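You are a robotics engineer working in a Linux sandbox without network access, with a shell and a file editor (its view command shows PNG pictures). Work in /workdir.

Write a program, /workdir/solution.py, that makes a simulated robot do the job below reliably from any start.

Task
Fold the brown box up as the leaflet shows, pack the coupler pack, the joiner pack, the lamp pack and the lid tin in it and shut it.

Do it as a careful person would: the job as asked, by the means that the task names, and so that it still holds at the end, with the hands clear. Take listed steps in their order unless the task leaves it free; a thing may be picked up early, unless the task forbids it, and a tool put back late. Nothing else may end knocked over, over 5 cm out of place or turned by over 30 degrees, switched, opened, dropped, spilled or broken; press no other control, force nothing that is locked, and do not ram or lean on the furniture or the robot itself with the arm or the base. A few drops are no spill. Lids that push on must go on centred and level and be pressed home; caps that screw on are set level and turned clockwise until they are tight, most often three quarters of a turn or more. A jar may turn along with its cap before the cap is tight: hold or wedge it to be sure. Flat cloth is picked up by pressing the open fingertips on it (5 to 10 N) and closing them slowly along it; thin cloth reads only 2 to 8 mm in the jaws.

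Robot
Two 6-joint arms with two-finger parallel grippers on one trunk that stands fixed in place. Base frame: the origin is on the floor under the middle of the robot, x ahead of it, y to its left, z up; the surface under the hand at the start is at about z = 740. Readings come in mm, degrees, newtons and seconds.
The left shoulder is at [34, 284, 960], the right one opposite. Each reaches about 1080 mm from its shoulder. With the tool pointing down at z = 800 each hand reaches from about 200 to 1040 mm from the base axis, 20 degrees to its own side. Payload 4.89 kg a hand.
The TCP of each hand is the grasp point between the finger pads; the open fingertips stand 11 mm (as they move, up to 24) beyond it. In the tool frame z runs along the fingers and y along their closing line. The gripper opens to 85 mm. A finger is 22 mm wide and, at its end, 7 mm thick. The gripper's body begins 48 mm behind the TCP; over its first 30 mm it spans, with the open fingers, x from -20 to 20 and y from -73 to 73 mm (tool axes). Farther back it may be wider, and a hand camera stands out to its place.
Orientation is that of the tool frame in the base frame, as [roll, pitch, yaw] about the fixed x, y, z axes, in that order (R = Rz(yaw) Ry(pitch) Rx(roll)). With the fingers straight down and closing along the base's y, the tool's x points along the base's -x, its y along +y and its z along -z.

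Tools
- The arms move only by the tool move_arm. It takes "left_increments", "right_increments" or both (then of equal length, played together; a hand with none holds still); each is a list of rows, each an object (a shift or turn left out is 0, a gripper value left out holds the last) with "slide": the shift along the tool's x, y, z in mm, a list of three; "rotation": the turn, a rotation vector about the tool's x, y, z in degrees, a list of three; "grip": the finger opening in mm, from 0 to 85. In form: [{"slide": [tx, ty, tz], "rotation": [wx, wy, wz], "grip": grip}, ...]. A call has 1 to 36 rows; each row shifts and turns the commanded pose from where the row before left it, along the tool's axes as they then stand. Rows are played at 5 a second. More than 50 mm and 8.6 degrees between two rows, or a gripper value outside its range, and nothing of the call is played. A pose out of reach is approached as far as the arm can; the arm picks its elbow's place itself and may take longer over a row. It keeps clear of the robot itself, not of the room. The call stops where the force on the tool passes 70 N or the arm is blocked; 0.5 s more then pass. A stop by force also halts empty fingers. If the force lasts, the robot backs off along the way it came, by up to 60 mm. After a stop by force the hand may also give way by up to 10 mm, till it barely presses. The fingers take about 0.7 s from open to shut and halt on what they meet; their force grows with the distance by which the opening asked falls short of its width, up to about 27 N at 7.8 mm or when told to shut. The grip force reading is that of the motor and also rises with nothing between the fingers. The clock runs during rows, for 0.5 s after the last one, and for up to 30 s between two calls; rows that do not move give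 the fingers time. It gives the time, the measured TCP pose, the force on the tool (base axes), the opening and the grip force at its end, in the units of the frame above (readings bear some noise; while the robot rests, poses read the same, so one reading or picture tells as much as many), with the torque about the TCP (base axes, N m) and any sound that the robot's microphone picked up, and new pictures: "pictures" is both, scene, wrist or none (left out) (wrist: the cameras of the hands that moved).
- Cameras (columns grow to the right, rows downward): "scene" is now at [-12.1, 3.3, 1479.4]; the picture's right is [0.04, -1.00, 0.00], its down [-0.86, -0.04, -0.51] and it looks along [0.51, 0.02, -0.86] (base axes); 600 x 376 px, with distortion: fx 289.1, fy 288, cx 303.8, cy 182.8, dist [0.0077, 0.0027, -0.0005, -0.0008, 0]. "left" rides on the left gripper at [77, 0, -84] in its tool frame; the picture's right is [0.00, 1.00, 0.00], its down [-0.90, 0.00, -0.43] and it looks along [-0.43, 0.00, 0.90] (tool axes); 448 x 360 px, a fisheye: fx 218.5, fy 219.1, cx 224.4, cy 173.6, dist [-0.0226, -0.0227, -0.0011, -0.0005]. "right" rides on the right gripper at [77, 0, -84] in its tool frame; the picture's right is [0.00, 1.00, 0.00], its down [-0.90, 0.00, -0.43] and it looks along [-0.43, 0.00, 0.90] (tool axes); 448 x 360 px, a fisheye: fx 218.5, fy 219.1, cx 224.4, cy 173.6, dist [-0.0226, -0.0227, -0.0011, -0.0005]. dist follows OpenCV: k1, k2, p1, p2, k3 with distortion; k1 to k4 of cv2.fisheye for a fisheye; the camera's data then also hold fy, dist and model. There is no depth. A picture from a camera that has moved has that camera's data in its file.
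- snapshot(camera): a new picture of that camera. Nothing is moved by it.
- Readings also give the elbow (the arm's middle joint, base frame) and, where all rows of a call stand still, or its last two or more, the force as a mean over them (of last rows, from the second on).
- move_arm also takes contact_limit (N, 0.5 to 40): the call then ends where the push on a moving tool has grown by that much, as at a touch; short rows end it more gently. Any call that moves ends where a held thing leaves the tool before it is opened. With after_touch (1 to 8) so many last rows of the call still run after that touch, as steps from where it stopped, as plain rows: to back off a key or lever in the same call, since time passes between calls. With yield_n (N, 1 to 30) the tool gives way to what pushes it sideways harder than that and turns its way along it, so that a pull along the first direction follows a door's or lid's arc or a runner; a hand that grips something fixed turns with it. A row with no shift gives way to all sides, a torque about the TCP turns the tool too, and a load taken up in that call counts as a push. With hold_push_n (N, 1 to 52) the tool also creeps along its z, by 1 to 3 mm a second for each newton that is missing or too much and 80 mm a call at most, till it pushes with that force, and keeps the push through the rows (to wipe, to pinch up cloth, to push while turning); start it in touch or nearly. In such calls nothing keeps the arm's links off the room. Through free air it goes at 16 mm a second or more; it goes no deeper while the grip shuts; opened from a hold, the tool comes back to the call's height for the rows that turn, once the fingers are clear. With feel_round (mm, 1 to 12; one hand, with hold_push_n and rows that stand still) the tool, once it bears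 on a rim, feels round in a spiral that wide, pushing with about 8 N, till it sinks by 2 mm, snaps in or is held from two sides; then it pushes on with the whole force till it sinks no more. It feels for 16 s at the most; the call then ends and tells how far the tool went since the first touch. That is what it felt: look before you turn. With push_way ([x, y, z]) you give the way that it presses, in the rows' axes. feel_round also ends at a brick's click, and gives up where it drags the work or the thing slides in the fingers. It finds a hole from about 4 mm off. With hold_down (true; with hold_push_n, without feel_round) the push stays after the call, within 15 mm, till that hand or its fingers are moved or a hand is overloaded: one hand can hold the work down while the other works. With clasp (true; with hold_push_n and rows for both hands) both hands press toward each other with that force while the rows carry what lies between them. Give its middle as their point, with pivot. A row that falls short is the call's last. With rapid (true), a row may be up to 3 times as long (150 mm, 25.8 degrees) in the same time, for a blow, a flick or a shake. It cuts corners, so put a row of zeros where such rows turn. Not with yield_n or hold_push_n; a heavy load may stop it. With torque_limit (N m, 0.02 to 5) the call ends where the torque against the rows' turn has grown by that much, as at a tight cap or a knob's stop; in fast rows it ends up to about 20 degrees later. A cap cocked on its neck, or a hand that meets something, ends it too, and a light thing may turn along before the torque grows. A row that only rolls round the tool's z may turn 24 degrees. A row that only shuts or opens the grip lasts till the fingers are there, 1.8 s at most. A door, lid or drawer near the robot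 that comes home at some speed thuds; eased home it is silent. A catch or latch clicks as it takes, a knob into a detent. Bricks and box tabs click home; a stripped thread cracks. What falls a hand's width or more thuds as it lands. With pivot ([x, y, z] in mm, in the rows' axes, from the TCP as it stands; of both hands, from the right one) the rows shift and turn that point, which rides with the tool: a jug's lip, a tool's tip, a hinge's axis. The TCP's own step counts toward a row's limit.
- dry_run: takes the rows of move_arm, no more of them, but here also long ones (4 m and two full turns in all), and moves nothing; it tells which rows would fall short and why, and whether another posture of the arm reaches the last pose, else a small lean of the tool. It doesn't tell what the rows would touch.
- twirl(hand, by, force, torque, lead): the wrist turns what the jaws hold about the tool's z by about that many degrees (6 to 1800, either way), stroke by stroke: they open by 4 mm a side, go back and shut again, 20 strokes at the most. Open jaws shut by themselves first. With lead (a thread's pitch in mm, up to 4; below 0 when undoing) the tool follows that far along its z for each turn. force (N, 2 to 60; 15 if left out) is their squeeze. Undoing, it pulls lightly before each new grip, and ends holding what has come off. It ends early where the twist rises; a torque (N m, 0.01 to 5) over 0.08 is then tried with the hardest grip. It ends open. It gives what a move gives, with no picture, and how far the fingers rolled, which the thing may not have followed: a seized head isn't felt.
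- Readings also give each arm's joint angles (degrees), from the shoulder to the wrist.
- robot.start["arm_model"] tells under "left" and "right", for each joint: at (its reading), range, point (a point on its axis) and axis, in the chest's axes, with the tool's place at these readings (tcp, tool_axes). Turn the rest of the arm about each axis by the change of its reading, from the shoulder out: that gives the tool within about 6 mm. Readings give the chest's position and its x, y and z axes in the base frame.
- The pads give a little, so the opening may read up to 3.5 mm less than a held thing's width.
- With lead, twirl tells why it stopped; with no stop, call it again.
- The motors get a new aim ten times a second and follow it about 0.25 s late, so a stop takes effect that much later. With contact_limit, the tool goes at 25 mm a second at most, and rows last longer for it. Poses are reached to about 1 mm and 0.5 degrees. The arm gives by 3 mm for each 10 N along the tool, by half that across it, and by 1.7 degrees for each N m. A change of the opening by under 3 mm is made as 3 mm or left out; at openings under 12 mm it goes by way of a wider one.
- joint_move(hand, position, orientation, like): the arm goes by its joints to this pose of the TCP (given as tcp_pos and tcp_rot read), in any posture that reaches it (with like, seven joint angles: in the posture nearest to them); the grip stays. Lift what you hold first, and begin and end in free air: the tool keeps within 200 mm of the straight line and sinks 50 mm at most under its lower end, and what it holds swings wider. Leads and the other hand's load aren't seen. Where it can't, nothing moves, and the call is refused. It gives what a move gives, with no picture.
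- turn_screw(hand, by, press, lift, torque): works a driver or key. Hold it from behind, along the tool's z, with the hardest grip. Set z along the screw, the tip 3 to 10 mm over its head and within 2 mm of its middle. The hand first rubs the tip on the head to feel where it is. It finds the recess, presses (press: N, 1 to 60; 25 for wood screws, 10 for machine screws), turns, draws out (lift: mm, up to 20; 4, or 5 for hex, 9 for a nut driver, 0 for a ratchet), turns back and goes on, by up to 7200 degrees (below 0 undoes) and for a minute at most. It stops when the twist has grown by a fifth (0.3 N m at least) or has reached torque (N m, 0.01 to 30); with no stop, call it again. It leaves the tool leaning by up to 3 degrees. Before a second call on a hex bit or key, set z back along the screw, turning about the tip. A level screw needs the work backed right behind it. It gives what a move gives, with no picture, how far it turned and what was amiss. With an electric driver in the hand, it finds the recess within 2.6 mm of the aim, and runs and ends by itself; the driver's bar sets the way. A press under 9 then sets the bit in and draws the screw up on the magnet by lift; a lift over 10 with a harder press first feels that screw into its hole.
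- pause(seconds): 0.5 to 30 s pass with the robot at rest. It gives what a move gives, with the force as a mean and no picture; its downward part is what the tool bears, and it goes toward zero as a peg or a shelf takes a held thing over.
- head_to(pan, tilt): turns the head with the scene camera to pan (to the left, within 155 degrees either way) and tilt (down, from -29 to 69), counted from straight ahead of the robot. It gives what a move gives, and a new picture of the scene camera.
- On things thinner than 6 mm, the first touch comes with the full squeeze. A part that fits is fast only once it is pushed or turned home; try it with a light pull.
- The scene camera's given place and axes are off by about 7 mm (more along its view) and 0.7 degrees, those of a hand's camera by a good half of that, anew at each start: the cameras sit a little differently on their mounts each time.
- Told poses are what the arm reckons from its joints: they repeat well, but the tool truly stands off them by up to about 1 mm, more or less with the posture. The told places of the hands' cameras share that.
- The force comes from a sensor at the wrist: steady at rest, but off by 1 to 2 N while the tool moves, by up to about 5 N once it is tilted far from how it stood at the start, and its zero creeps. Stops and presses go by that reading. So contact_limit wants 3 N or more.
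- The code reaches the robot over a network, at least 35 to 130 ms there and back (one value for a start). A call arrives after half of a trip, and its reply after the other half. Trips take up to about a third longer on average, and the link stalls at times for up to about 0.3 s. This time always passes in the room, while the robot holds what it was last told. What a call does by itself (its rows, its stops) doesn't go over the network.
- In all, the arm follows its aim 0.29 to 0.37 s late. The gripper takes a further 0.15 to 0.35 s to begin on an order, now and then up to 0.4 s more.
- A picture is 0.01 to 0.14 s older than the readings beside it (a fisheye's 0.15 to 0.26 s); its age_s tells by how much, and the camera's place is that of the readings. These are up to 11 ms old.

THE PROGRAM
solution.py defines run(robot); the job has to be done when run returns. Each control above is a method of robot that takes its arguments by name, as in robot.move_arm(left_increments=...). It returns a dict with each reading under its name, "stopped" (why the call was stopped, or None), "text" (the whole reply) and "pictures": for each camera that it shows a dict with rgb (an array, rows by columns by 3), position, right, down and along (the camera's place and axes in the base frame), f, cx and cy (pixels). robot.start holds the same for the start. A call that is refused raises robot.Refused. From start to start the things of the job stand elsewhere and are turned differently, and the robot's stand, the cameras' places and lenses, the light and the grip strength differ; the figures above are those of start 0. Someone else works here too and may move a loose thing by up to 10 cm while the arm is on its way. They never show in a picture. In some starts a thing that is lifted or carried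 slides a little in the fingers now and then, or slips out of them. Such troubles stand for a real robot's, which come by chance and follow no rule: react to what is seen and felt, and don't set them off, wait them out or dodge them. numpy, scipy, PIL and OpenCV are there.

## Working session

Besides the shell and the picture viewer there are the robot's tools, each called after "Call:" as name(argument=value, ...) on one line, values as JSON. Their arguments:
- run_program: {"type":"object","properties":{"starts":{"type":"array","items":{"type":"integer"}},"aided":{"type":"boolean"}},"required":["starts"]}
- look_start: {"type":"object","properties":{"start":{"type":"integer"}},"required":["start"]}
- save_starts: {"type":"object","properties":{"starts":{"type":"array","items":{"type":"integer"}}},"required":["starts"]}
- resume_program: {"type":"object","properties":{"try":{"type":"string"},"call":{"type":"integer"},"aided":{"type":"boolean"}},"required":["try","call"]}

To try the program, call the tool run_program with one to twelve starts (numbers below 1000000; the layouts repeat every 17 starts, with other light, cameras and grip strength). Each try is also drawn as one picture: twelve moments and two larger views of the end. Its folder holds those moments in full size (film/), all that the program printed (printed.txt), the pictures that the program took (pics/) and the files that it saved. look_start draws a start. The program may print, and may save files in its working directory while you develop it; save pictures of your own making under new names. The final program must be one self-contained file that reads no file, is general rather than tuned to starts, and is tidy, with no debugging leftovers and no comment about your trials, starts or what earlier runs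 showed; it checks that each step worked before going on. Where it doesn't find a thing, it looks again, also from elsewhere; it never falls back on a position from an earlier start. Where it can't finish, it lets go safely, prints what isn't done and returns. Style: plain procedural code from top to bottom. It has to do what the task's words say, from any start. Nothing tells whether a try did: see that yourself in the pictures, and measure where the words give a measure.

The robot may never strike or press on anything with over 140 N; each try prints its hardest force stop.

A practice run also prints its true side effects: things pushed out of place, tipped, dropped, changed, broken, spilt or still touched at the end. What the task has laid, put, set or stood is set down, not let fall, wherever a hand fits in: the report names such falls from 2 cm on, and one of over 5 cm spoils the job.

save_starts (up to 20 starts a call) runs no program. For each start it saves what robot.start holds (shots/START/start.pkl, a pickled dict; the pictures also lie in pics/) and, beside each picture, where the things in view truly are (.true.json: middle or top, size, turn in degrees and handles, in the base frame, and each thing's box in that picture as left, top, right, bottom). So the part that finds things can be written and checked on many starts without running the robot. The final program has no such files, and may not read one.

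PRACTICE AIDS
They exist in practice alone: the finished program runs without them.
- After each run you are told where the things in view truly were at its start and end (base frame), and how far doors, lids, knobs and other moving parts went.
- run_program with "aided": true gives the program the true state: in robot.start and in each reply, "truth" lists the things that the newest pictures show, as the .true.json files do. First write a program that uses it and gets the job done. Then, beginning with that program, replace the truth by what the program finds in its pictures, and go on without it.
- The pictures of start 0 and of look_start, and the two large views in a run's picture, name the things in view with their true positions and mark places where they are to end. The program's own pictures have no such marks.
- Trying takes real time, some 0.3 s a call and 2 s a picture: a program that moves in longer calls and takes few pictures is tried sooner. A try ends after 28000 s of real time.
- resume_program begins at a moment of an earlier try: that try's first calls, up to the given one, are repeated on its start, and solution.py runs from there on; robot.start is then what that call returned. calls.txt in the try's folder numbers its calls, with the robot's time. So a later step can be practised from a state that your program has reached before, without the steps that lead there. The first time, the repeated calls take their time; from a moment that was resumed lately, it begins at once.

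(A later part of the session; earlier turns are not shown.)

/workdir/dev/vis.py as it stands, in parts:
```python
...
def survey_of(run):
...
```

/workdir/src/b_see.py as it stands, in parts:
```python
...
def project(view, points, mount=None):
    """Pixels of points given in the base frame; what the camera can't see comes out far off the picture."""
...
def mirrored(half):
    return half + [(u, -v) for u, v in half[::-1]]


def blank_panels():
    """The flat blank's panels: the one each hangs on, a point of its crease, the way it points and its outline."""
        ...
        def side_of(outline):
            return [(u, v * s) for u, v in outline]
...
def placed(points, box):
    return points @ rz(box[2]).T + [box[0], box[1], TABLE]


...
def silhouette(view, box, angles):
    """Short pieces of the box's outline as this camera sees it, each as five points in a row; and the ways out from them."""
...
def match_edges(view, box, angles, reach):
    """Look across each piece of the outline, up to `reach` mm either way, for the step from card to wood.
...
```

```bash
cd /workdir && cat src/b_see.py && cat src/b_truth.py && cat dev/vis.py
```

```text
# ---------------------------------------------------------------- cameras

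def as_view(picture, camera):
    """A picture with its logarithmic brightness and two colour ratios."""
    log_rgb = np.log(picture['rgb'].astype(np.float32) + 3)
    tones = np.dstack([log_rgb[..., 1], log_rgb[..., 0] - log_rgb[..., 1], log_rgb[..., 2] - log_rgb[..., 1]])
    return dict(picture, camera=camera, tones=tones, smooth=cv2.GaussianBlur(tones, (0, 0), 1.2))


def look(*cameras):
    wait(0.5)
    return [as_view(S['robot'].snapshot(camera=camera)['pictures'][camera], camera) for camera in cameras]


def eye(view, mount=None):
    """A camera's true place and axes: those told, corrected by how it was found to sit on its mount."""
    mount = S['mount'][view['camera']] if mount is None else mount
    axes = np.column_stack([view['right'], view['down'], view['along']])
    return view['position'] + axes @ mount[:3], axes @ turn(mount[3:])


def project(view, points, mount=None):
    """Pixels of points given in the base frame; what the camera can't see comes out far off the picture."""
    place, axes = eye(view, mount)
    x, y, z = np.moveaxis((points - place) @ axes, -1, 0)
    k = view['dist']
    if view['model'] == 'fisheye':
        r = np.hypot(x, y) + 1e-9
        t = np.arctan2(r, z)
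        scale = np.where(t < 1.04, t * np.polyval([k[3], k[2], k[1], k[0], 1], t * t), 50) / r
        a, b = x * scale, y * scale
    else:
        x, y = np.clip(x / np.maximum(z, 1), -2, 2), np.clip(y / np.maximum(z, 1), -2, 2)
        r2 = x * x + y * y
        scale = np.polyval([k[4], k[1], k[0], 1], r2)
        a = x * scale + 2 * k[2] * x * y + k[3] * (r2 + 2 * x * x)
        b = y * scale + 2 * k[3] * x * y + k[2] * (r2 + 2 * y * y)
    return np.stack([view['cx'] + view['f'] * a, view['cy'] + view['fy'] * b], -1)


def sample(image, pixels):
    """An image's values at a two-dimensional array of pixels; nan off the picture."""
    pixels = pixels.astype(np.float32)
    return cv2.remap(image, pixels[..., 0], pixels[..., 1], cv2.INTER_LINEAR,
                     borderMode=cv2.BORDER_CONSTANT, borderValue=[np.nan] * 4)


def plane(centre, half, cell, height=0.0):
    """A square grid of points level with the table, in the base frame: x by row, y by column."""
    steps = np.arange(-half, half + cell / 2, cell)
    x, y = np.meshgrid(centre[0] + steps, centre[1] + steps, indexing='ij')
    return np.dstack([x, y, np.full_like(x, TABLE + height)])


def wood_tones(view):
    """The table top's brightness and colour in this picture."""
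    tones = sample(view['smooth'], project(view, plane(S['origin'], 320, 8))).reshape(-1, 3)
    tones = tones[(tones[:, 1] > 0) & (tones[:, 1] < 0.4) & (tones[:, 2] < -0.2) & (tones[:, 0] > 3.4)]
    return np.median(tones, 0) if len(tones) > 20 else np.array([4.9, 0.17, -0.4])


def card_image(view):
    """How much like card, as against wood, each pixel is; nan where it is neither. This mix of colours hides the grain."""
    if 'card' not in view:
        wood = wood_tones(view)
        light, red, blue = np.moveaxis(view['smooth'] - wood, -1, 0)
        brown = (light > -1.5) & (red > -0.11) & (red < 0.3) & (blue > -0.5) & (blue < 0.22)
        brown = ndimage.binary_erosion(ndimage.binary_closing(brown, iterations=1), iterations=1)
        view['card'] = np.where(brown, (view['tones'] - wood) @ np.float32([-0.5, 2, 1]), np.nan).astype(np.float32)
    return view['card']


# ---------------------------------------------------------------- finding the box

def mirrored(half):
    return half + [(u, -v) for u, v in half[::-1]]


def blank_panels():
    """The flat blank's panels: the one each hangs on, a point of its crease, the way it points and its outline."""
    panels = {
        'floor': (None, (0, 0), 0, mirrored([(-59.3, 91.5), (59.3, 91.5)])),
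        'front': ('floor', (-59.3, 0), 180, mirrored([(-104.3, 91.5), (-59.3, 91.5)])),
        'top': ('front', (-104.3, 0), 180, mirrored([(-111, 87), (-104.3, 87)])),
        'inner': ('top', (-111, 0), 180, mirrored([(-152, 87), (-111, 87)])),
        'back': ('floor', (59.3, 0), 0, mirrored([(59.3, 91.5), (104.3, 91.5)])),
        'lid': ('back', (104.3, 0), 0, mirrored([(104.3, 87.5), (212.4, 87.5)])),
        'flap': ('lid', (212.4, 0), 0, mirrored([(212.4, 87), (248.6, 72)])),
    }
    for s in (1, -1):
        def side_of(outline):
            return [(u, v * s) for u, v in outline]
        panels['side', s] = ('floor', (0, 91.5 * s), 90 * s, side_of([(-55.7, 91.5), (-55.7, 136.5), (55.7, 136.5), (55.7, 91.5)]))
        panels['wing', s] = ('lid', (0, 87.5 * s), 90 * s, side_of([(109, 87.5), (125, 110), (155, 123), (191, 123), (204, 87.5)]))
        panels['ear', s, -1] = (('side', s), (-55.7, 0), 180, side_of([(-55.7, 93.5), (-55.7, 135), (-100, 135), (-113, 125), (-113, 100), (-100, 93.5)]))
        panels['ear', s, 1] = (('side', s), (55.7, 0), 0, side_of([(55.7, 93.5), (55.7, 135), (96, 135), (109, 125), (109, 100), (96, 93.5)]))
        panels['tab', s] = ('inner', (-152, 0), 180, side_of([(-152, 31), (-152, 67), (-155, 67), (-155, 31)]))
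    return panels


def slabs(angles):
    """The corners of each panel's two faces in the box's frame, with the creases folded by these angles."""
    frames, corners = {None: (np.eye(3), np.zeros(3))}, {}
    for name, (parent, hinge, out, outline) in blank_panels().items():
        R, t = frames[parent]
        fold, hinge = turn(np.cross(unit(out), UP) * angles.get(name, 0)), np.array([*hinge, 1.5])
        R, t = frames[name] = R @ fold, t + R @ (hinge - fold @ hinge)
        corners[name] = np.array([(u, v, z) for z in (0, 3) for u, v in outline]) @ R.T + t
    return corners


def placed(points, box):
    return points @ rz(box[2]).T + [box[0], box[1], TABLE]


def shadows(view, box, angles):
    """Each panel as this camera sees it against the table: its outline there, and the corners that make it, in the box's frame."""
    lamp = (eye(view)[0] - [box[0], box[1], TABLE]) @ rz(box[2])
    outlines = []
    for corners in slabs(angles).values():
        flat = lamp[:2] + (corners[:, :2] - lamp[:2]) * lamp[2] / np.maximum(lamp[2] - corners[:, 2:], 10)
        order = cv2.convexHull(flat.astype(np.float32), returnPoints=False)[:, 0]
        outlines.append((flat[order], corners[order]))
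    return outlines


def silhouette(view, box, angles):
    """Short pieces of the box's outline as this camera sees it, each as five points in a row; and the ways out from them."""
    outlines, pieces, marks, ways = shadows(view, box, angles), [], [], []
    for flat, corners in outlines:
        for a, b, p, q in zip(flat, np.roll(flat, -1, 0), corners, np.roll(corners, -1, 0)):
            count = int(np.linalg.norm(q - p) / 11)
            out = np.array([b[1] - a[1], a[0] - b[0], 0]) / max(np.linalg.norm(b - a), 1e-6)
            for k in (np.arange(count * 5).reshape(-1, 5, 1) + 1) / (count * 5 + 1):
                pieces.append(p + k * (q - p))
                marks.append(a + k[2] * (b - a))
                ways.append(out)
    pieces, marks, ways = np.array(pieces), np.array(marks), np.array(ways)
    free = np.ones(len(pieces), bool)
    for flat, _ in outlines:
        edge = np.roll(flat, -1, 0) - flat
        for reach in (1.0, 6.0):
            to = (marks + reach * ways[:, :2])[:, None] - flat
            free &= ~(edge[:, 0] * to[..., 1] > edge[:, 1] * to[..., 0]).all(1)
    return pieces[free], ways[free]


def match_edges(view, box, angles, reach):
    """Look across each piece of the outline, up to `reach` mm either way, for the step from card to wood.

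    Returns the pieces' middles, the picture's normals there, and where along these the steps are."""
    pieces, ways = silhouette(view, box, angles)
    pixels = project(view, placed(pieces, box))
    along = pixels[:, 4] - pixels[:, 0]
    normal = along[:, ::-1] * [1, -1] / np.maximum(np.linalg.norm(along, axis=1), 1e-6)[:, None]
    scale = ((project(view, placed(pieces[:, 2] + ways, box)) - pixels[:, 2]) * normal).sum(1)
    normal *= np.sign(scale)[:, None]
    limit = np.clip(np.abs(scale) * reach, 2.5, 16)
    steps = np.arange(-20, 20.1, 0.5)
    spots = pixels[:, :, None] + normal[:, None, None] * steps[:, None]
    profile = sample(card_image(view), spots.reshape(len(pieces), -1, 2)).reshape(len(pieces), 5, -1).mean(1)
    fall = -ndimage.gaussian_filter1d(profile, 2.0, axis=1, order=1, truncate=2.5) * 5
    seen = np.isfinite(fall[:, len(steps) // 2]) & (np.abs(scale) > 0.15)
    fall = np.nan_to_num(fall)
    nearness = np.where(np.abs(steps) <= limit[:, None], 1 - 0.4 * (steps / limit[:, None]) ** 2, 0)
    peaks = fall * (fall == ndimage.maximum_filter1d(fall, 3, axis=1))
    best = np.clip(np.argmax(peaks * nearness, 1), 1, len(steps) - 2)
    before, peak, after = (fall[np.arange(len(pieces)), best + j] for j in (-1, 0, 1))
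    shift = steps[best] + 0.25 * np.clip((before - after) / np.minimum(before - 2 * peak + after, -1e-6), -1, 1)
    found = seen & (peak > 0.06) & (np.abs(shift) <= limit)
    return {'points': pieces[found, 2], 'normal': normal[found], 'seen': seen.sum(),
            'goal': (pixels[found, 2] * normal[found]).sum(1) + shift[found]}


def fit_box(views, box, angles, calibrate=False):
    """Fit the box's outline to the pictures, and with `calibrate` the cameras' mounts too.

    Returns the box's pose and the share of its visible outline that was found where it should be."""
    cameras = sorted({view['camera'] for view in views}) if calibrate else []
    start = np.concatenate([box] + [S['mount'][camera] for camera in cameras])
    expected = np.concatenate([box, np.zeros(6 * len(cameras))])
    spread = np.array([6, 6, 3] + [4, 4, 4, 0.5, 0.5, 0.5] * len(cameras))

    def errors(x):
        mounts = dict(zip(cameras, x[3:].reshape(-1, 6)))
        return np.concatenate([(project(view, placed(e['points'], x[:3]), mounts.get(view['camera'])) * e['normal']).sum(1) - e['goal']
                               for view, e in zip(views, edges)])

    x = start
    for reach, slack in [(10, 2.5), (6, 1.2), (3, 0.7), (2, 0.5)]:
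        edges = [match_edges(view, x[:3], angles, reach) for view in views]
        x = least_squares(lambda y: np.concatenate([errors(y), 0.7 * (y - expected) / spread]), x,
                          loss='cauchy', f_scale=slack, x_scale=spread, max_nfev=15).x
        S['mount'].update(zip(cameras, x[3:].reshape(-1, 6)))
    return x[:3], (np.abs(errors(x)) < 1.2).sum() / max(sum(e['seen'] for e in edges), 30)


def search_box(views, angles, centre, reach, headings):
    """The rough pose in which the box's outline matches the pictures best, within `reach` mm of a place."""
    cell, half = 3.0, 300
    grid = plane(centre, 3 * round(reach / 3) + half, cell)
    slopes = []
    for view in views:
        card = sample(card_image(view), project(view, grid))
        known = np.isfinite(card).astype(np.float32)
        card = cv2.GaussianBlur(np.nan_to_num(card), (0, 0), 1) / np.maximum(cv2.GaussianBlur(known, (0, 0), 1), 1e-3)
        slope = np.dstack(np.gradient(card)) * cv2.erode(known, None)[..., None]
        slopes.append((slope / (np.linalg.norm(slope, axis=2, keepdims=True) + 0.025)).astype(np.float32))
    best = (-np.inf, None)
    for heading in headings:
        score = 0
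        for view, slope in zip(views, slopes):
            shape = np.zeros((201, 201), np.float32)
            for flat, _ in shadows(view, (centre[0], centre[1], heading), angles):
                cells = (flat @ rz(heading)[:2, :2].T + half) / cell
                cv2.fillConvexPoly(shape, np.int32(np.clip(cells[:, ::-1], -2000, 2000) * 16), 1, shift=4)
            score = score + cv2.matchTemplate(slope, np.dstack(np.gradient(cv2.GaussianBlur(shape, (0, 0), 1.2))), cv2.TM_CCORR)
        i, j = np.unravel_index(np.argmax(score), score.shape)
        best = max(best, (score[i, j], (*grid[i + 100, j + 100, :2], wrap(heading))))
    return np.array(best[1])


# ---------------------------------------------------------------- TRUTH STUBS
def view(hand, u, v, camera, height=270, lean=22):
    """The pose from which the hand's camera, standing on the side `camera`, looks at (u, v)."""
    R = tool(camera, camera, lean)
    eye = np.array([u, v, height]) + unit(camera) * height * np.tan(np.radians(lean + 8))
    return eye - R @ [77, 0, -84 - finger_reach(85)], R, 85
def from_truth(T):
    b = T.get('brown box')
    if b: set_box((b['centre'][0], b['centre'][1], S['box'][2] + wrap(b['yaw'] + 90 - S['box'][2], 180)))
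def survey():
    T = {t['name']: t for t in S['robot'].start['truth']}
    b = T['brown box']; w = [t for n, t in T.items() if 'wing' in n or 'back ear' in n]
    a = b['yaw'] + 90
    if w and cosd(a - bearing(np.mean([t['centre'] for t in w], 0) - b['centre'])) < 0: a += 180
    set_box((b['centre'][0], b['centre'][1], wrap(a))); S['T0'] = T
    log('box', S['box']); keep('start', S['robot'].start['pictures'], T)
    for hand in HANDS:
        park(other(hand)); side = 1 if hand == 'left' else -1
        for k, world in enumerate((60 * side, 150 * side, 240 * side)):
            travel(hand, *view(hand, 45, 0, world - S['box'][2], 300, 5))
            wait(0.5); T, pics = truth([hand]); keep('cal', pics, T)
def find_box():
    wait(0.5)
    T, pics = truth(HANDS + ('scene',)); keep('find', pics, T); old = S['box']; from_truth(T)
    if np.abs(S['box'] - old).max() > 1.5 or 'brown box' not in T: log('   find', S['box'] - old, 'brown box' in T)
    return np.linalg.norm((S['box'] - old) * [1, 1, 2.5])
def find_thing(name):
    T, pics = truth(('scene',)); keep('thing', pics, T)
    t = T.get(name) or S['T0'][name]
    return to_box(t['centre']), t['yaw'] - S['box'][2]
def look_at_thing(hand, name):
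    wait(0.5)
    T, pics = truth((hand,)); keep('near', pics, T); t = T.get(name)
    if t: log('    ', name, to_box(t['centre']), round(wrap(t['yaw'] - S['box'][2], 180)), t['tilt'])
import pickle, glob, sys, time
exec(open('/workdir/src/a_base.py').read()); exec(open('/workdir/src/b_see.py').read())
np.set_printoptions(precision=2, suppress=True, linewidth=200)
def reset():
    S['mount'] = {c: np.zeros(6) for c in ('left', 'right', 'scene')}; set_box((480, 0, 0))
def load(f):
    d = pickle.load(open(f, 'rb')); d['views'] = {c: as_view(p, c) for c, p in d['pics'].items()}
    b = d['T'].get('brown box')
    d['true'] = np.array([b['centre'][0], b['centre'][1], d['box'][2] + wrap(b['yaw'] + 90 - d['box'][2], 180)]) if b else None
    return d
def overlay(view, box, angles, zoom=2):
    im = cv2.resize(view['rgb'], None, fx=zoom, fy=zoom, interpolation=cv2.INTER_CUBIC)
    bad = cv2.resize(np.isnan(card_image(view)).astype(np.uint8), None, fx=zoom, fy=zoom, interpolation=cv2.INTER_NEAREST) > 0
    im[bad] = im[bad] // 2 + np.uint8([0, 0, 60])
    pieces, _ = silhouette(view, box, angles)
    for p in project(view, placed(pieces[:, 2], box)):
        if abs(p).max() < 2000: cv2.circle(im, tuple(np.int32(((p + .5) * zoom - .5) * 16)), 20, (255, 0, 0), -1, cv2.LINE_AA, 4)
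    e = match_edges(view, box, angles, 2)
    px = project(view, placed(e['points'], box)); px = px + e['normal'] * (e['goal'] - (px * e['normal']).sum(1))[:, None]
    for p in px: cv2.circle(im, tuple(np.int32(((p + .5) * zoom - .5) * 16)), 20, (0, 255, 0), -1, cv2.LINE_AA, 4)
    return im
def survey_of(run):
    reset(); ds = [load(f) for f in sorted(glob.glob(f'/workdir/runs/{run}/d*_cal.pkl'))]
    st = load(f'/workdir/runs/{run}/d01_start.pkl')
    box = search_box([st['views']['scene']], {}, (520, 0), 300, range(0, 360, 4)); set_box(box); b0 = box
    views = [v for d in ds for v in d['views'].values()]
    box = search_box(views, {}, box, 30, box[2] + np.arange(-6, 7, 2)); b1 = box
    for _ in range(2): box, q = fit_box(views, box, {}, True)
    set_box(box); t = st['true']
    print(run, 'scene', b0 - t, 'coarse', b1 - t, 'fit', box - t, round(q, 2), S['mount']['left'], S['mount']['right'])
    return views, box
```

```bash
cd /workdir && cat src/c_fold.py
```

```text
# ---------------------------------------------------------------- folding

def hover(hand, place, R, opening):
    """Bring the hand over a place on the box and look at the box from there, till it stays where it was seen last."""
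    for _ in range(4):
        travel(hand, (place[0], place[1], S['clear']), R, opening, 40)
        if find_box() < 8:
            return
    raise RuntimeError('the box does not stay in one place')


def hold_box(holder, spot, held, newtons, hand, place, R, opening, grip_of_holder=20):
    """Pin the box to the table at a spot with one hand, and bring the other over its place of work."""
    spot = np.array(spot, float)
    for _ in range(3):
        park(hand)
        hover(holder, spot, held, grip_of_holder)
        travel(holder, spot + UP * 25, held, grip_of_holder)
        move(holder, [(spot + UP * 7, held, grip_of_holder)], 8)
        bear_down(holder, newtons)
        say('hold', holder)
        hover(hand, place, R, opening)
        if np.linalg.norm(tip(holder) - spot - UP * 3) < 8:
            return
    raise RuntimeError('the box could not be held down')


def catch_edge(hand, edge, out, R, opening, preload, standoff):
    """Set the fingertips on the table beside an edge and press their sides against it.

    Returns the place aimed at and the place where the edge was felt."""
    n = unit(out)
    p = np.array([edge[0], edge[1], 0.0]) + standoff * n
    travel(hand, p + UP * 50, R, opening)
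    move(hand, [(p + UP * 4, R, opening)])
    free = force(hand)
    p = p - UP * 0.5
    for j in range(5):
        move(hand, [(p, R, opening)])
        if (force(hand) - free)[2] > 1.5:
            break
        p = p - UP * 0.8
    p = p - (standoff - 10) * n
    for i in range(8):
        move(hand, [(p, R, opening)])
        push = (force(hand) - free) @ n
        if push > preload - 1.5:
            break
        p = p - n * min(3, (preload - push) / 3)
    say(f'catch {j} {i} edge off {(tip(hand) - 11 * n - [edge[0], edge[1], 0]) @ n:.1f}', hand)
    return p, tip(hand) - 11 * n


def lift_panel(hand, hinge, out, length, R, opening, preload, end=80, standoff=16):
    """Break a flat panel's crease by carrying its edge up on the sides of the fingers. Returns where the hinge was felt."""
    n = unit(out)
    p, edge = catch_edge(hand, np.array([hinge[0], hinge[1], 0.0]) + n * length, out, R, opening, preload, standoff)
    arc = [p - n * length * (1 - cosd(a)) + UP * length * sind(a) for a in np.linspace(0, end, int(end / 6) + 1)[1:]]
    move(hand, [(q, R, opening) for q in arc], 20)
    say('lifted', hand)
    move(hand, [(arc[-1] + 8 * n + 8 * UP, R, opening), (p + 10 * n + UP * (length + 5), R, opening)], 15)
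    return edge - n * length


def overfold(hand, hinge, out, length, R, opening, start, end, dwell, overlap=12, height=0.0):
    """Push a raised panel well past upright and hold it there, so that it springs back to about upright.

    Returns the force with which it pushed back."""
    n, foot = unit(out), np.array([hinge[0], hinge[1], height])

    def at(a):
        if a <= 90:
            return foot + n * (length * cosd(a) + 1.5 * sind(a) + 11) + UP * (length * sind(a) - overlap)
        r = length - overlap
        return foot + n * (r * cosd(a) + 1.5 * sind(a) + 11) + UP * (1.5 + r * sind(a) - 1.5 * cosd(a))

    behind = foot + n * (length + 16)
    move(hand, [(behind + UP * (length + 5), R, opening), (behind + UP * max(2, length * sind(start) - overlap), R, opening)])
    free = force(hand)
    move(hand, [(at(a), R, opening) for a in np.linspace(start, end, int((end - start) / 8) + 2)], 15)
    wait(dwell)
    push = (force(hand) - free) @ (n * sind(end) - UP * cosd(end))
    say(f'overfolded {push:.1f}', hand)
    back = [at(a) for a in np.linspace(end, 0.4 * end, 8)[1:]]
    move(hand, [(q, R, opening) for q in back + [back[-1] + 8 * n + 40 * UP]], 15)
    return push


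def hold_for_side(s):
    """The hand from the far side pins the floor, so that the other is free to work on side s."""
    hand, holder, spot = S['hand'][s], S['hand'][-s], (0, -45 * s, 3)
    hold_box(holder, spot, facing(holder, spot, -90 * s, -90 * s, 15), 27,
             hand, (0, 152 * s), facing(hand, (0, 130 * s, 0), 90 * s), 50)


def fold_side(s):
    hand = S['hand'][s]
    R = facing(hand, (0, 130 * s, 0), 90 * s)
    hinge = lift_panel(hand, (0, 91.5 * s), 90 * s, 45, R, 50, 11)
    overfold(hand, hinge, 90 * s, 45, R, 50, 38, 138, 15)
    S['angles']['side', s] = 81
    dbg('side')


def fold_ear(s, e, end=157):
    """Sweep the ear at the front (e = -1) or back (e = 1) end of side s inward."""
    hand = S['hand'][s]
    camera = bearing(facing(hand, (0, 100 * s, 0), 90 * s)[:, 0])

    def at(a, gap=0):
        along, n = np.array([cosd(a), -sind(a)]), np.array([sind(a), cosd(a)])
        c = np.array([55.7, 93.5]) + 35 * along + n * (1.5 + 11 * abs(n[1]) + 10 * abs(n[0]) + gap)
        return np.array([e * c[0], s * c[1], 12.0]), tool(camera, bearing([e * n[0], s * n[1]]), 9 * cosd(a) + 9), 0

    p, R, _ = at(0, 14)
    travel(hand, p + UP * 58, R, 0)
    move(hand, [(p, R, 0)] + [at(a) for a in np.linspace(0, end, 17)], 15)
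    wait(3)
    say('ear', hand)
    p, R, _ = at(end - 30)
    move(hand, [at(end - 15), (p, R, 0), (p + UP * 58, R, 0)], 20)
    S['angles']['ear', s, e] = 88


def true_up_side(s):
    """Folding the ears drags the side outward; push it upright again."""
    hand = S['hand'][s]
    R = facing(hand, (0, 130 * s, 0), 90 * s)
    travel(hand, (0, 125 * s, 70), R, 30)
    move(hand, [((0, 125 * s, 33), R, 30), ((0, 111 * s, 33), R, 30)], 15)
    move(hand, [((0, 102.5 * s, 33), R, 30)], 5)
    move(hand, [((0, 120 * s, 35), R, 30), ((0, 125 * s, 70), R, 30)], 15)
    dbg('trued')


def crease_front():
    """Fold the inner wall over, then raise the front wall as far as it stays by itself.

    The edge is carried on too tight an arc: that keeps the narrow wall top on the table, and the outer crease gives."""
    m = S['mirror']
    hand, holder = S['hand'][-m], S['hand'][m]
    spot, R = (20, 12 * m, 3), facing(hand, (-140, 0, 0), 180)
    hold_box(holder, spot, facing(holder, spot, 45 * m, 45 * m, 22), 42, hand, (-168, 0), R, 36)
    hinge = lift_panel(hand, (-115, 0), 180, 37, R, 36, 13)
    dbg('inner lifted', hand)
    overfold(hand, (hinge[0] + 5, 0), 180, 41, R, 36, 25, 165, 5, height=4)
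    dbg('inner')
    lift_panel(hand, (-59.3, 0), 180, 51, R, 36, 9)
    S['angles'].update({'front': 38, 'top': 10, 'inner': 82})
    hover(hand, (-135, 0), R, 74)
    dbg('front')


def roll_front():
    """Take the front wall and the inner wall between the jaws, and pinch them together over the ears."""
    m = S['mirror']
    hand, v = S['hand'][-m], -15 * m
    camera = bearing(facing(hand, (-60, v, 0), -90 * m, 180, 30)[:, 0])

    def at(u, z, lean, opening):
        """The pose with the outer fingertip at (u, z)."""
        return np.array([u + opening / 2 * cosd(lean), v, z + opening / 2 * sind(lean)]), tool(camera, 180, lean), opening

    def scoop(a, lean, opening):
        r, depth = (36, 0) if 90 - a <= lean else (53, 17)
        return at(-59.3 - r * cosd(a) - 1.5 * sind(a) + depth * sind(lean),
                  1.5 + r * sind(a) - 1.5 * cosd(a) - depth * cosd(lean), lean, opening)

    p, R, opening = at(-103, 14, 30, 74)
    travel(hand, p - R[:, 2] * 60, R, opening)
    move(hand, [(p, R, opening)], 15)
    say('straddle', hand)
    move(hand, [scoop(a, np.interp(a, [35, 80], [30, 42]), np.interp(a, [35, 80], [74, 62])) for a in range(35, 90, 6)])
    say('scooped', hand); dbg('scooped', hand)
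    for stage in [(-62, 35, 42, 40), (-62, 35, 33, 38), (-62, 35, 19, 33), (-61.5, 34, 3, 26), (-61.3, 27, 0, 21),
                  (-61, 22, 0, 16), (-61, 19, 0, 12), (-61, 17, 0, 8), (-60, 16, 0, 3), (-59.5, 14.5, 0, 0)]:
        move(hand, [at(*stage)], 4)
        say(f'{stage}', hand)
        if np.linalg.norm(force(hand)) > 32:
            return False
    dbg('pinched', hand)
    return width(hand) < 14


def press_tabs_home():
    """One hand presses on top of the front wall while the other eases its pinch, till the tabs click into the floor."""
    m = S['mirror']
    pincher, hand = S['hand'][-m], S['hand'][m]
    place, held = aimed(hand)
    move(hand, [((place[0], place[1], 90), held, 20)], 20)
    u, v = tip(pincher)[0] - 0.5, 65 * m
    R = facing(hand, (u, v, 50), 90 * m, 90 * m, 25)
    move(hand, [((20, 80 * m, 90), R, 0), ((u, v, 80), R, 0), ((u, v, 60), R, 0)], 20)
    S['clicks'] = 0
    move(hand, [((u, v, 53), R, 0)], 4)
    for newtons in (44, 52, 52):
        bear_down(hand, newtons)
        say(f'press clicks {S["clicks"]}', hand, pincher)
        for opening in (6, 9, 12, 0):
            if S['clicks'] < 2:
                grip(pincher, opening)
                say(f'grip {opening} clicks {S["clicks"]}', hand, pincher)
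        if S['clicks'] >= 2:
            break
    move(hand, [((u, v, 80), R, 0)])
    dbg('pressed', pincher)


def let_go_of_front():
    hand = S['hand'][-S['mirror']]
    place, R = tip(hand), aimed(hand)[1]
    move(hand, [(place, R, 28)])
    move(hand, [((place[0], place[1], 70), R, 28)])


def fold_flap():
    """The flap is left a little short of upright: its springback against the inner wall is what keeps the lid shut."""
    m = S['mirror']
    hand, holder = S['hand'][m], S['hand'][-m]
    spot, R = (120, 0, 3), facing(hand, (240, 0, 0), 180)
    hold_box(holder, spot, facing(holder, spot, 180, 180, 25), 40, hand, (264, 0), R, 36)
    hinge = lift_panel(hand, (212.4, 0), 0, 36.2, R, 36, 14)
    overfold(hand, hinge, 0, 36.2, R, 36, 38, 140, 10, overlap=9)
    S['angles']['flap'] = 81
    dbg('flap')


def fold_wing(s):
    hand, holder = S['hand'][s], S['hand'][-s]
    spot, R = (160, -35 * s, 3), facing(hand, (172, 120 * s, 0), 90 * s)
    hold_box(holder, spot, facing(holder, spot, -90 * s, -90 * s, 15), 32, hand, (172, 139 * s), R, 14)
    hinge = lift_panel(hand, (172, 87.5 * s), 90 * s, 35.5, R, 14, 11)
    overfold(hand, hinge, 90 * s, 36, R, 14, 38, 168, 3, overlap=9)
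    S['angles']['wing', s] = 94
    dbg('wing')


def behind_lid(back, lid, r, R, opening):
    """The pose in which the fingers bear on the lid's outside, r from its hinge, with the back wall and lid so folded."""
    t, lean = back + lid, np.degrees(np.arctan2(-R[0, 2], -R[2, 2]))
    along, n = np.array([cosd(t), 0, sind(t)]), np.array([sind(t), 0, -cosd(t)])
    p = np.array([59.3 + 45 * cosd(back), 0, 1.5 + 45 * sind(back)]) + r * along + 1.5 * n
    if t < 90 - lean:
        p, n = p + (108 - r) * (along - [sind(lean), 0, cosd(lean)]), np.array([cosd(lean), 0, -sind(lean)])
    return p + n * (11 * abs(n @ R[:, 0]) + 7 * abs(n @ R[:, 1])), R, opening


def raise_back_wall():
    m = S['mirror']
    hand, holder = S['hand'][m], S['hand'][-m]
    spot, R = (0, -10 * m, 3), facing(hand, (200, 0, 0), 180)
    hold_box(holder, spot, facing(holder, spot, 180, 180, 18), 35, hand, (240, 0), R, 36)
    lift_panel(hand, (59.3, 0), 0, 154.6, R, 36, 7, end=62, standoff=26)
    dbg('back lifted')
    p, R, _ = behind_lid(15, 0, 92, tool(bearing(R[:, 0]), 0, 25), 36)
    move(hand, [((235, 0, 140), R, 36), ((235, 0, p[2] + 25), R, 36), (p + [15, 0, 0], R, 36)], 25)
    move(hand, [behind_lid(b, 0, 92, R, 36) for b in range(15, 91, 5)], 20)
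    wait(8)
    say('back up', hand)
    move(hand, [behind_lid(b, 0, 92, R, 36) for b in range(85, 29, -5)], 20)
    S['angles'].update({'back': 42, 'lid': 5})
    S['clear'] = 165
    dbg('back up')


def shut_lid():
    """One hand pushes the lid over. The other first keeps the box from sliding, then tucks the flap in."""
    m = S['mirror']
    hand, guide = S['hand'][m], S['hand'][-m]
    upright = facing(guide, (-72, 0, 0), 180)
    aside = tool(bearing(upright[:, 0]), -90 * m, 22)
    camera = bearing(facing(hand, (100, 0, 100), 40 * m)[:, 0])

    def at(back, lid, r=72, lean=32):
        p, R, _ = behind_lid(back, lid, r, tool(camera, 35 * m, lean), 0)
        return p + [0, 6 * m, 0], R, 0

    def guide_at(u, z):
        return (u, -6 * m, z), aside, 0

    park(hand)
    hover(guide, (-90, 0), upright, 60)
    travel(guide, (-84, 0, 60), upright, 60)
    move(guide, [((-84, 0, 38), upright, 60), ((-72.5, 0, 38), upright, 60)], 8)
    p, R, _ = at(30, 0, 92)
    travel(hand, p + [22, 0, 25], R, 0)
    move(hand, [(p + [8, 0, 0], R, 0)] + [at(b, 0, 92) for b in range(30, 80, 10)] + [at(90, 0)], 15)
    move(hand, [at(90, lid) for lid in (10, 20, 30, 40, 50, 55)])
    say('lid 55', hand, guide); dbg('', 'left right scene')
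    move(guide, [((-76, 0, 40), upright, 60), ((-76, 0, 55), upright, 30), guide_at(-76, 54.5)], 5)
    move(hand, [at(90, 64)], 4)
    free = force(hand)
    for u, lid in [(-58.5, 70), (-58.5, 76), (-61.5, 80)]:
        move(guide, [guide_at(u, 54.5)], 4)
        move(hand, [at(90, lid)], 4)
        say(f'lid {lid}', hand, guide); dbg('', 'left right scene')
        if np.linalg.norm(force(hand) - free) > 14:
            return False
    move(guide, [guide_at(-68, 57), ((-120, -70 * m, 90), aside, 0)], 15)
    dbg('guide off', 'left right scene')
    move(hand, [at(90, lid, 72, lean) for lid, lean in [(82, 24), (85, 16), (88, 8), (90, 0)]], 4)
    place, R = aimed(hand)
    free = force(hand)
    for z in (44, 40, 37, 35, 33):
        move(hand, [((place[0], place[1], z), R, 0)], 3)
        say(f'press {z}', hand)
        if (force(hand) - free)[2] > 21:
            break
    wait(15)
    dbg('pressed', hand)
    move(hand, [((place[0], place[1], 50), R, 0)], 2)
    move(hand, [((place[0], place[1], 70), R, 0)], 5)
    return True
```

```bash
cd /workdir && cat src/d_pack.py src/e_job.py src/z_dev.py src/r_resume.py src/x.py dev/build.sh dev/last.sh dev/lastpics.py; ls runs | tail -20
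```

```text
# ---------------------------------------------------------------- packing

def grasp_pose(hand, name, place, heading):
    """An orientation that closes the jaws along the thing's length, with the camera clear of the lid and of what stands behind."""
    choices = np.arange(0, 360, 30) if name == 'lid tin' else [heading + 90, heading - 90]

    def merit(camera):
        at = place + 77 * unit(camera)
        from_lid = np.hypot(max(60 - at[0], at[0] - 210, 0), max(abs(at[1]) - 90, 0))
        return min(from_lid, 45) + min(wrist_room(hand, place, tool(camera)), 30) * 2 - 10 * cosd(camera + S['box'][2])

    return tool(max(choices, key=merit))


def pack(name):
    length = THINGS[name]['size'][0]
    place, heading = find_thing(name)
    hand = 'left' if to_base(place)[1] > S['box'][1] else 'right'
    park(other(hand))
    R = grasp_pose(hand, name, place, heading)
    opening = min(85, length + 18)
    travel(hand, (place[0], place[1], 60), R, opening)
    look_at_thing(hand, name)
    move(hand, [((place[0], place[1], 6), R, opening)])
    tcp = 6 + finger_reach(opening) - finger_reach(length)
    move(hand, [((place[0], place[1], 5), R, length)]); say('closing', hand)
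    play({hand: [{'grip': length - 9}]}); say('gripped', hand)
    S['opening'][hand] = length - 9
    u, v = THINGS[name]['slot']
    R = facing(hand, (u, v, 0), 180)
    travel(hand, (u, v, 80), R, length - 9); say('carried', hand)
    look_at_thing(hand, name)
    move(hand, [((u, v, 18), R, length - 9)])
    move(hand, [((u, v, 2), R, length - 9)], 3, contact_limit=3); say('set down', hand)
    place = tip(hand)
    move(hand, [(place, R, length + 5)]); say('opened', hand)
    move(hand, [((place[0], place[1], 70), R, length + 5)], 15)
    look_at_thing(hand, name)


# ---------------------------------------------------------------- the job

THINGS = {
    'coupler pack': {'size': (62, 40, 19), 'slot': (27, 35)},
    'lid tin': {'size': (45, 45, 18), 'slot': (27, -41)},
    'joiner pack': {'size': (60, 36, 18), 'slot': (-21, 36)},
    'lamp pack': {'size': (52, 38, 19), 'slot': (-21, -39)},
}


def job():
    survey()
    left_side = 1 if cosd(S['box'][2]) > 0 else -1
    S['hand'] = {left_side: 'left', -left_side: 'right'}
    m = S['mirror'] = left_side if sind(S['box'][2] - 6) > 0 else -left_side
    hold_for_side(-m)
    fold_side(-m)
    hold_for_side(m)
    fold_side(m)
    for s in (m, -m):
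        if s != m:
            hold_for_side(s)
        fold_ear(s, -1)
        fold_ear(s, 1)
        true_up_side(s)
    crease_front()
    if not roll_front():
        raise RuntimeError('roll')
    press_tabs_home()
    let_go_of_front()
    if S['clicks'] < 2:
        raise RuntimeError('no clicks')
    S['angles'].update({'front': 89.5, 'top': 78.5, 'inner': 100.5, ('side', 1): 89, ('side', -1): 89})
    park(*HANDS); find_box()
    fold_flap()
    fold_wing(m)
    fold_wing(-m)
    park(*HANDS); find_box()
    raise_back_wall()
    park(*HANDS); find_box()
    for name in THINGS:
        pack(name)
    park(*HANDS); find_box()
    if not shut_lid():
        raise RuntimeError('lid jam')
    park(*HANDS); find_box()
    dbg('end')


def run(robot):
    S.update(robot=robot, clicks=0, aim={}, clear=SAFE, angles={})
    set_box((450, 0, 0))
    note(robot.start)
    S['opening'] = {hand: min(85.0, width(hand)) for hand in HANDS}
    for hand in HANDS:
        aim_from_reading(hand)
    try:
        job()
    except RuntimeError as trouble:
        print('Not done:', trouble)
        log('NOT DONE', trouble); say('fail', *HANDS); dbg('fail', 'left right scene')


# ---------------------------------------------------------------- DEV
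import pickle
np.set_printoptions(precision=1, suppress=True, linewidth=200)
def log(*a):
    with open('log.txt', 'a') as f: print(*a, file=f)
def say(msg, *hs):
    r = S['reply']
    log(f"[{r['time_s']:.0f}] {msg}", *[f"| {h[0]} {tip(h)} F{force(h)} w{width(h):.0f}" for h in hs], ('STOP ' + r['stopped'][:80]) if r.get('stopped') else '')
SHORT = lambda n: ''.join(w[0] for w in n[10:].split()).upper() if n[10:] not in ('lid', 'lid flap') else n[10:].split()[-1]
def truth(cams):
    T = {}; pics = {}
    for c in cams:
        r = S['robot'].snapshot(camera=c); pics[c] = r['pictures'][c]
        for t in r.get('truth', []): T[t['name']] = t
    return T, pics
def dbg(msg, cams='scene'):
    if not DEBUG: return
    T, _ = truth(cams.split()); b = T.get('brown box')
    log('    ', msg, ' '.join(f"{SHORT(n)}={t['now']:.0f}" for n, t in sorted(T.items()) if 'now' in t and 'box' in n and abs(t['now']) > 1.5), *(('box', to_box(b['centre'])[:2], round(wrap(b['yaw'] + 90 - S['box'][2], 180), 1)) if b else ()))
def keep(tag, pics, T):
    S['n'] = S.get('n', 0) + 1
    pickle.dump({'pics': pics, 'T': T, 'box': S['box'], 'angles': dict(S['angles']), 'poses': {h: pose(h) for h in HANDS}, 'w': {h: width(h) for h in HANDS}}, open(f"d{S['n']:02d}_{tag}.pkl", 'wb'))
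DEBUG = True
def resume(heading, clear=SAFE):
    set_box((450, 0, heading))
    T, _ = truth(HANDS + ('scene',)); from_truth(T); S['T0'] = T
    left_side = 1 if cosd(S['box'][2]) > 0 else -1
    S['hand'] = {left_side: 'left', -left_side: 'right'}
    S['mirror'] = left_side if sind(S['box'][2] - 6) > 0 else -left_side
    S['clear'] = clear
    for hand in HANDS: aim_from_reading(hand)
    return S['mirror']
def job():
    m = resume(4, 165)
    shut_lid()
    park(*HANDS); find_box()
    dbg('end', 'left right scene')
#!/bin/bash
cd /workdir/src; cat "$@" > ../solution.py; python3 -m py_compile ../solution.py && python3 -m pyflakes ../solution.py 2>/dev/null
#!/bin/bash
d=$(ls -d /workdir/runs/* | tail -${1:-1}); for x in $d; do echo $x; cat $(find $x -name log.txt); tail -5 $x/printed.txt; done; date
import sys, glob
from PIL import Image
ims = []
for spec in sys.argv[1:]:
    d, cam, k = spec.split(':')
    ims.append(Image.open(sorted(glob.glob(f'/workdir/runs/{d}/pics/*{cam}*.png'), key=lambda f: int(f.split('/')[-1].split('_')[0]))[int(k)]).convert('RGB'))
W = sum(i.width for i in ims); m = Image.new('RGB', (W, max(i.height for i in ims))); x = 0
for i in ims: m.paste(i, (x, 0)); x += i.width
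m.save('/workdir/v/m.png')
038_start0
039_start0
040_start0
041_start0
042_start0
043_start0
043_start1
043_start2
044_start0
045_start2
046_start2
047_start0
047_start1
047_start4
048_start0
048_start1
048_start4
049_start0
050_start0
051_start0
```

```bash
cd /workdir && python3 - <<'E'
import re
s=open('src/b_see.py').read()
s=s.replace("mirrored([(212.4, 87), (248.6, 72)])","mirrored([(212.4, 82.5), (248.6, 72)])")
s=s.replace("mirrored([(-152, 87), (-111, 87)])","mirrored([(-153, 87), (-111, 87)])")
s=s.replace("side_of([(109, 87.5), (125, 110), (155, 123), (191, 123), (204, 87.5)])","side_of([(111, 87.5), (118, 101), (125, 109), (140, 118), (153, 124), (192, 124), (204, 87.5)])")
s=s.replace("side_of([(-55.7, 93.5), (-55.7, 135), (-100, 135), (-113, 125), (-113, 100), (-100, 93.5)])","side_of([(-55.7, 93.5), (-55.7, 134), (-92, 134), (-113, 125), (-113, 93.5)])")
s=s.replace("side_of([(55.7, 93.5), (55.7, 135), (96, 135), (109, 125), (109, 100), (96, 93.5)])","side_of([(55.7, 93.5), (55.7, 134), (89, 134), (109, 125), (109, 93.5)])")
s=s.replace("(-55.7, 136.5), (55.7, 136.5)","(-55.7, 136.2), (55.7, 136.2)")
s=s.replace("(-152, 0), 180, side_of([(-152, 31), (-152, 67), (-155, 67), (-155, 31)])","(-153, 0), 180, side_of([(-153, 31), (-153, 67), (-156, 67), (-156, 31)])")
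open('src/b_see.py','w').write(s)
E
cat > dev/res.py <<'E'
exec(open('/workdir/dev/vis.py').read())
import matplotlib; matplotlib.use('Agg'); import matplotlib.pyplot as plt
fig,ax=plt.subplots(figsize=(16,11))
for run in sys.argv[1:]:
    views, box = survey_of(run)
    for v in views:
        e = match_edges(v, box, {}, 4)
        pieces, ways = silhouette(v, box, {})
        d = {tuple(np.round(p,3)):w for p,w in zip(pieces[:,2],ways)}
        w = np.array([d[tuple(np.round(p,3))] for p in e['points']])
        p0=project(v,placed(e['points'],box)); p1=project(v,placed(e['points']+w,box))
        sc=((p1-p0)*e['normal']).sum(1)
        off=(e['goal']-(p0*e['normal']).sum(1))/sc
        q=e['points']+w*off[:,None]*3
        ax.scatter(q[:,0],q[:,1],c=np.where(e['points'][:,2]>1,'r','b'),s=5)
for name,(pa,h,o,out) in blank_panels().items():
    o=np.array(out+out[:1]); ax.plot(o[:,0],o[:,1],'k',lw=.5)
ax.set_aspect('equal'); fig.tight_layout(); fig.savefig('/workdir/v/res.png',dpi=90)
E
python3 dev/res.py 048_start0 048_start1 048_start4 043_start2
```

```text
Traceback (most recent call last):
  File "/workdir/dev/res.py", line 2, in <module>
    import matplotlib; matplotlib.use('Agg'); import matplotlib.pyplot as plt
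    ^^^^^^^^^^^^^^^^^
ModuleNotFoundError: No module named 'matplotlib'
```

```bash
cd /workdir && cat > dev/res.py <<'E'
exec(open('/workdir/dev/vis.py').read())
Z=3.4; im=np.full((1000,1500,3),255,np.uint8)
P=lambda q:tuple(np.int32(np.array([(q[0]+175)*Z,500-q[1]*Z])*16))
for name,(pa,h,o,out) in blank_panels().items():
    for a,b in zip(out,out[1:]+out[:1]): cv2.line(im,P(a),P(b),(0,0,0),1,cv2.LINE_AA,4)
for run in sys.argv[1:]:
    views, box = survey_of(run)
    for v in views:
        e = match_edges(v, box, {}, 4)
        pieces, ways = silhouette(v, box, {})
        d = {tuple(np.round(p,3)):w for p,w in zip(pieces[:,2],ways)}
        w = np.array([d[tuple(np.round(p,3))] for p in e['points']])
        p0=project(v,placed(e['points'],box)); p1=project(v,placed(e['points']+w,box))
        sc=((p1-p0)*e['normal']).sum(1)
        off=(e['goal']-(p0*e['normal']).sum(1))/sc
        q=e['points']+w*off[:,None]*3
        for a in q: cv2.circle(im,P(a),24,(0,0,255) if a[2]>1 else (255,0,0),-1,cv2.LINE_AA,4)
cv2.imwrite('/workdir/v/res.png',im)
E
python3 dev/res.py 048_start0 048_start1 048_start4 043_start2
```

```text
048_start0 scene [ 12. -14.   0.] coarse [ 0. -2.  0.] fit [ 0.1  -0.22 -0.23] 0.91 [ 4.82 -1.75 -5.05  0.26 -0.01 -0.14] [ 0.26  1.58  0.39  0.12 -0.05  0.05]
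048_start1 scene [  3. -10.   0.] coarse [ 3. -1.  0.] fit [1.56 0.92 0.55] 0.8 [ 4.19 -1.99 -9.67  0.38 -0.47 -0.19] [ 0.31  2.39  3.72 -0.18  0.1   0.08]
048_start4 scene [-21.  -3.  -1.] coarse [ 0. -3.  1.] fit [ 0.03 -0.47  0.44] 0.81 [ 4.75 -0.05 -3.29 -0.04  0.58 -0.04] [-1.44  2.24  5.63 -0.03  0.1   0.25]
043_start2 scene [7. 3. 0.] coarse [1. 0. 0.] fit [ 0.64 -0.23 -0.15] 0.87 [-1.32  1.38  5.8  -0.08 -0.22 -0.03] [-3.18 -1.57  5.09 -0.21 -0.25 -0.19]
```

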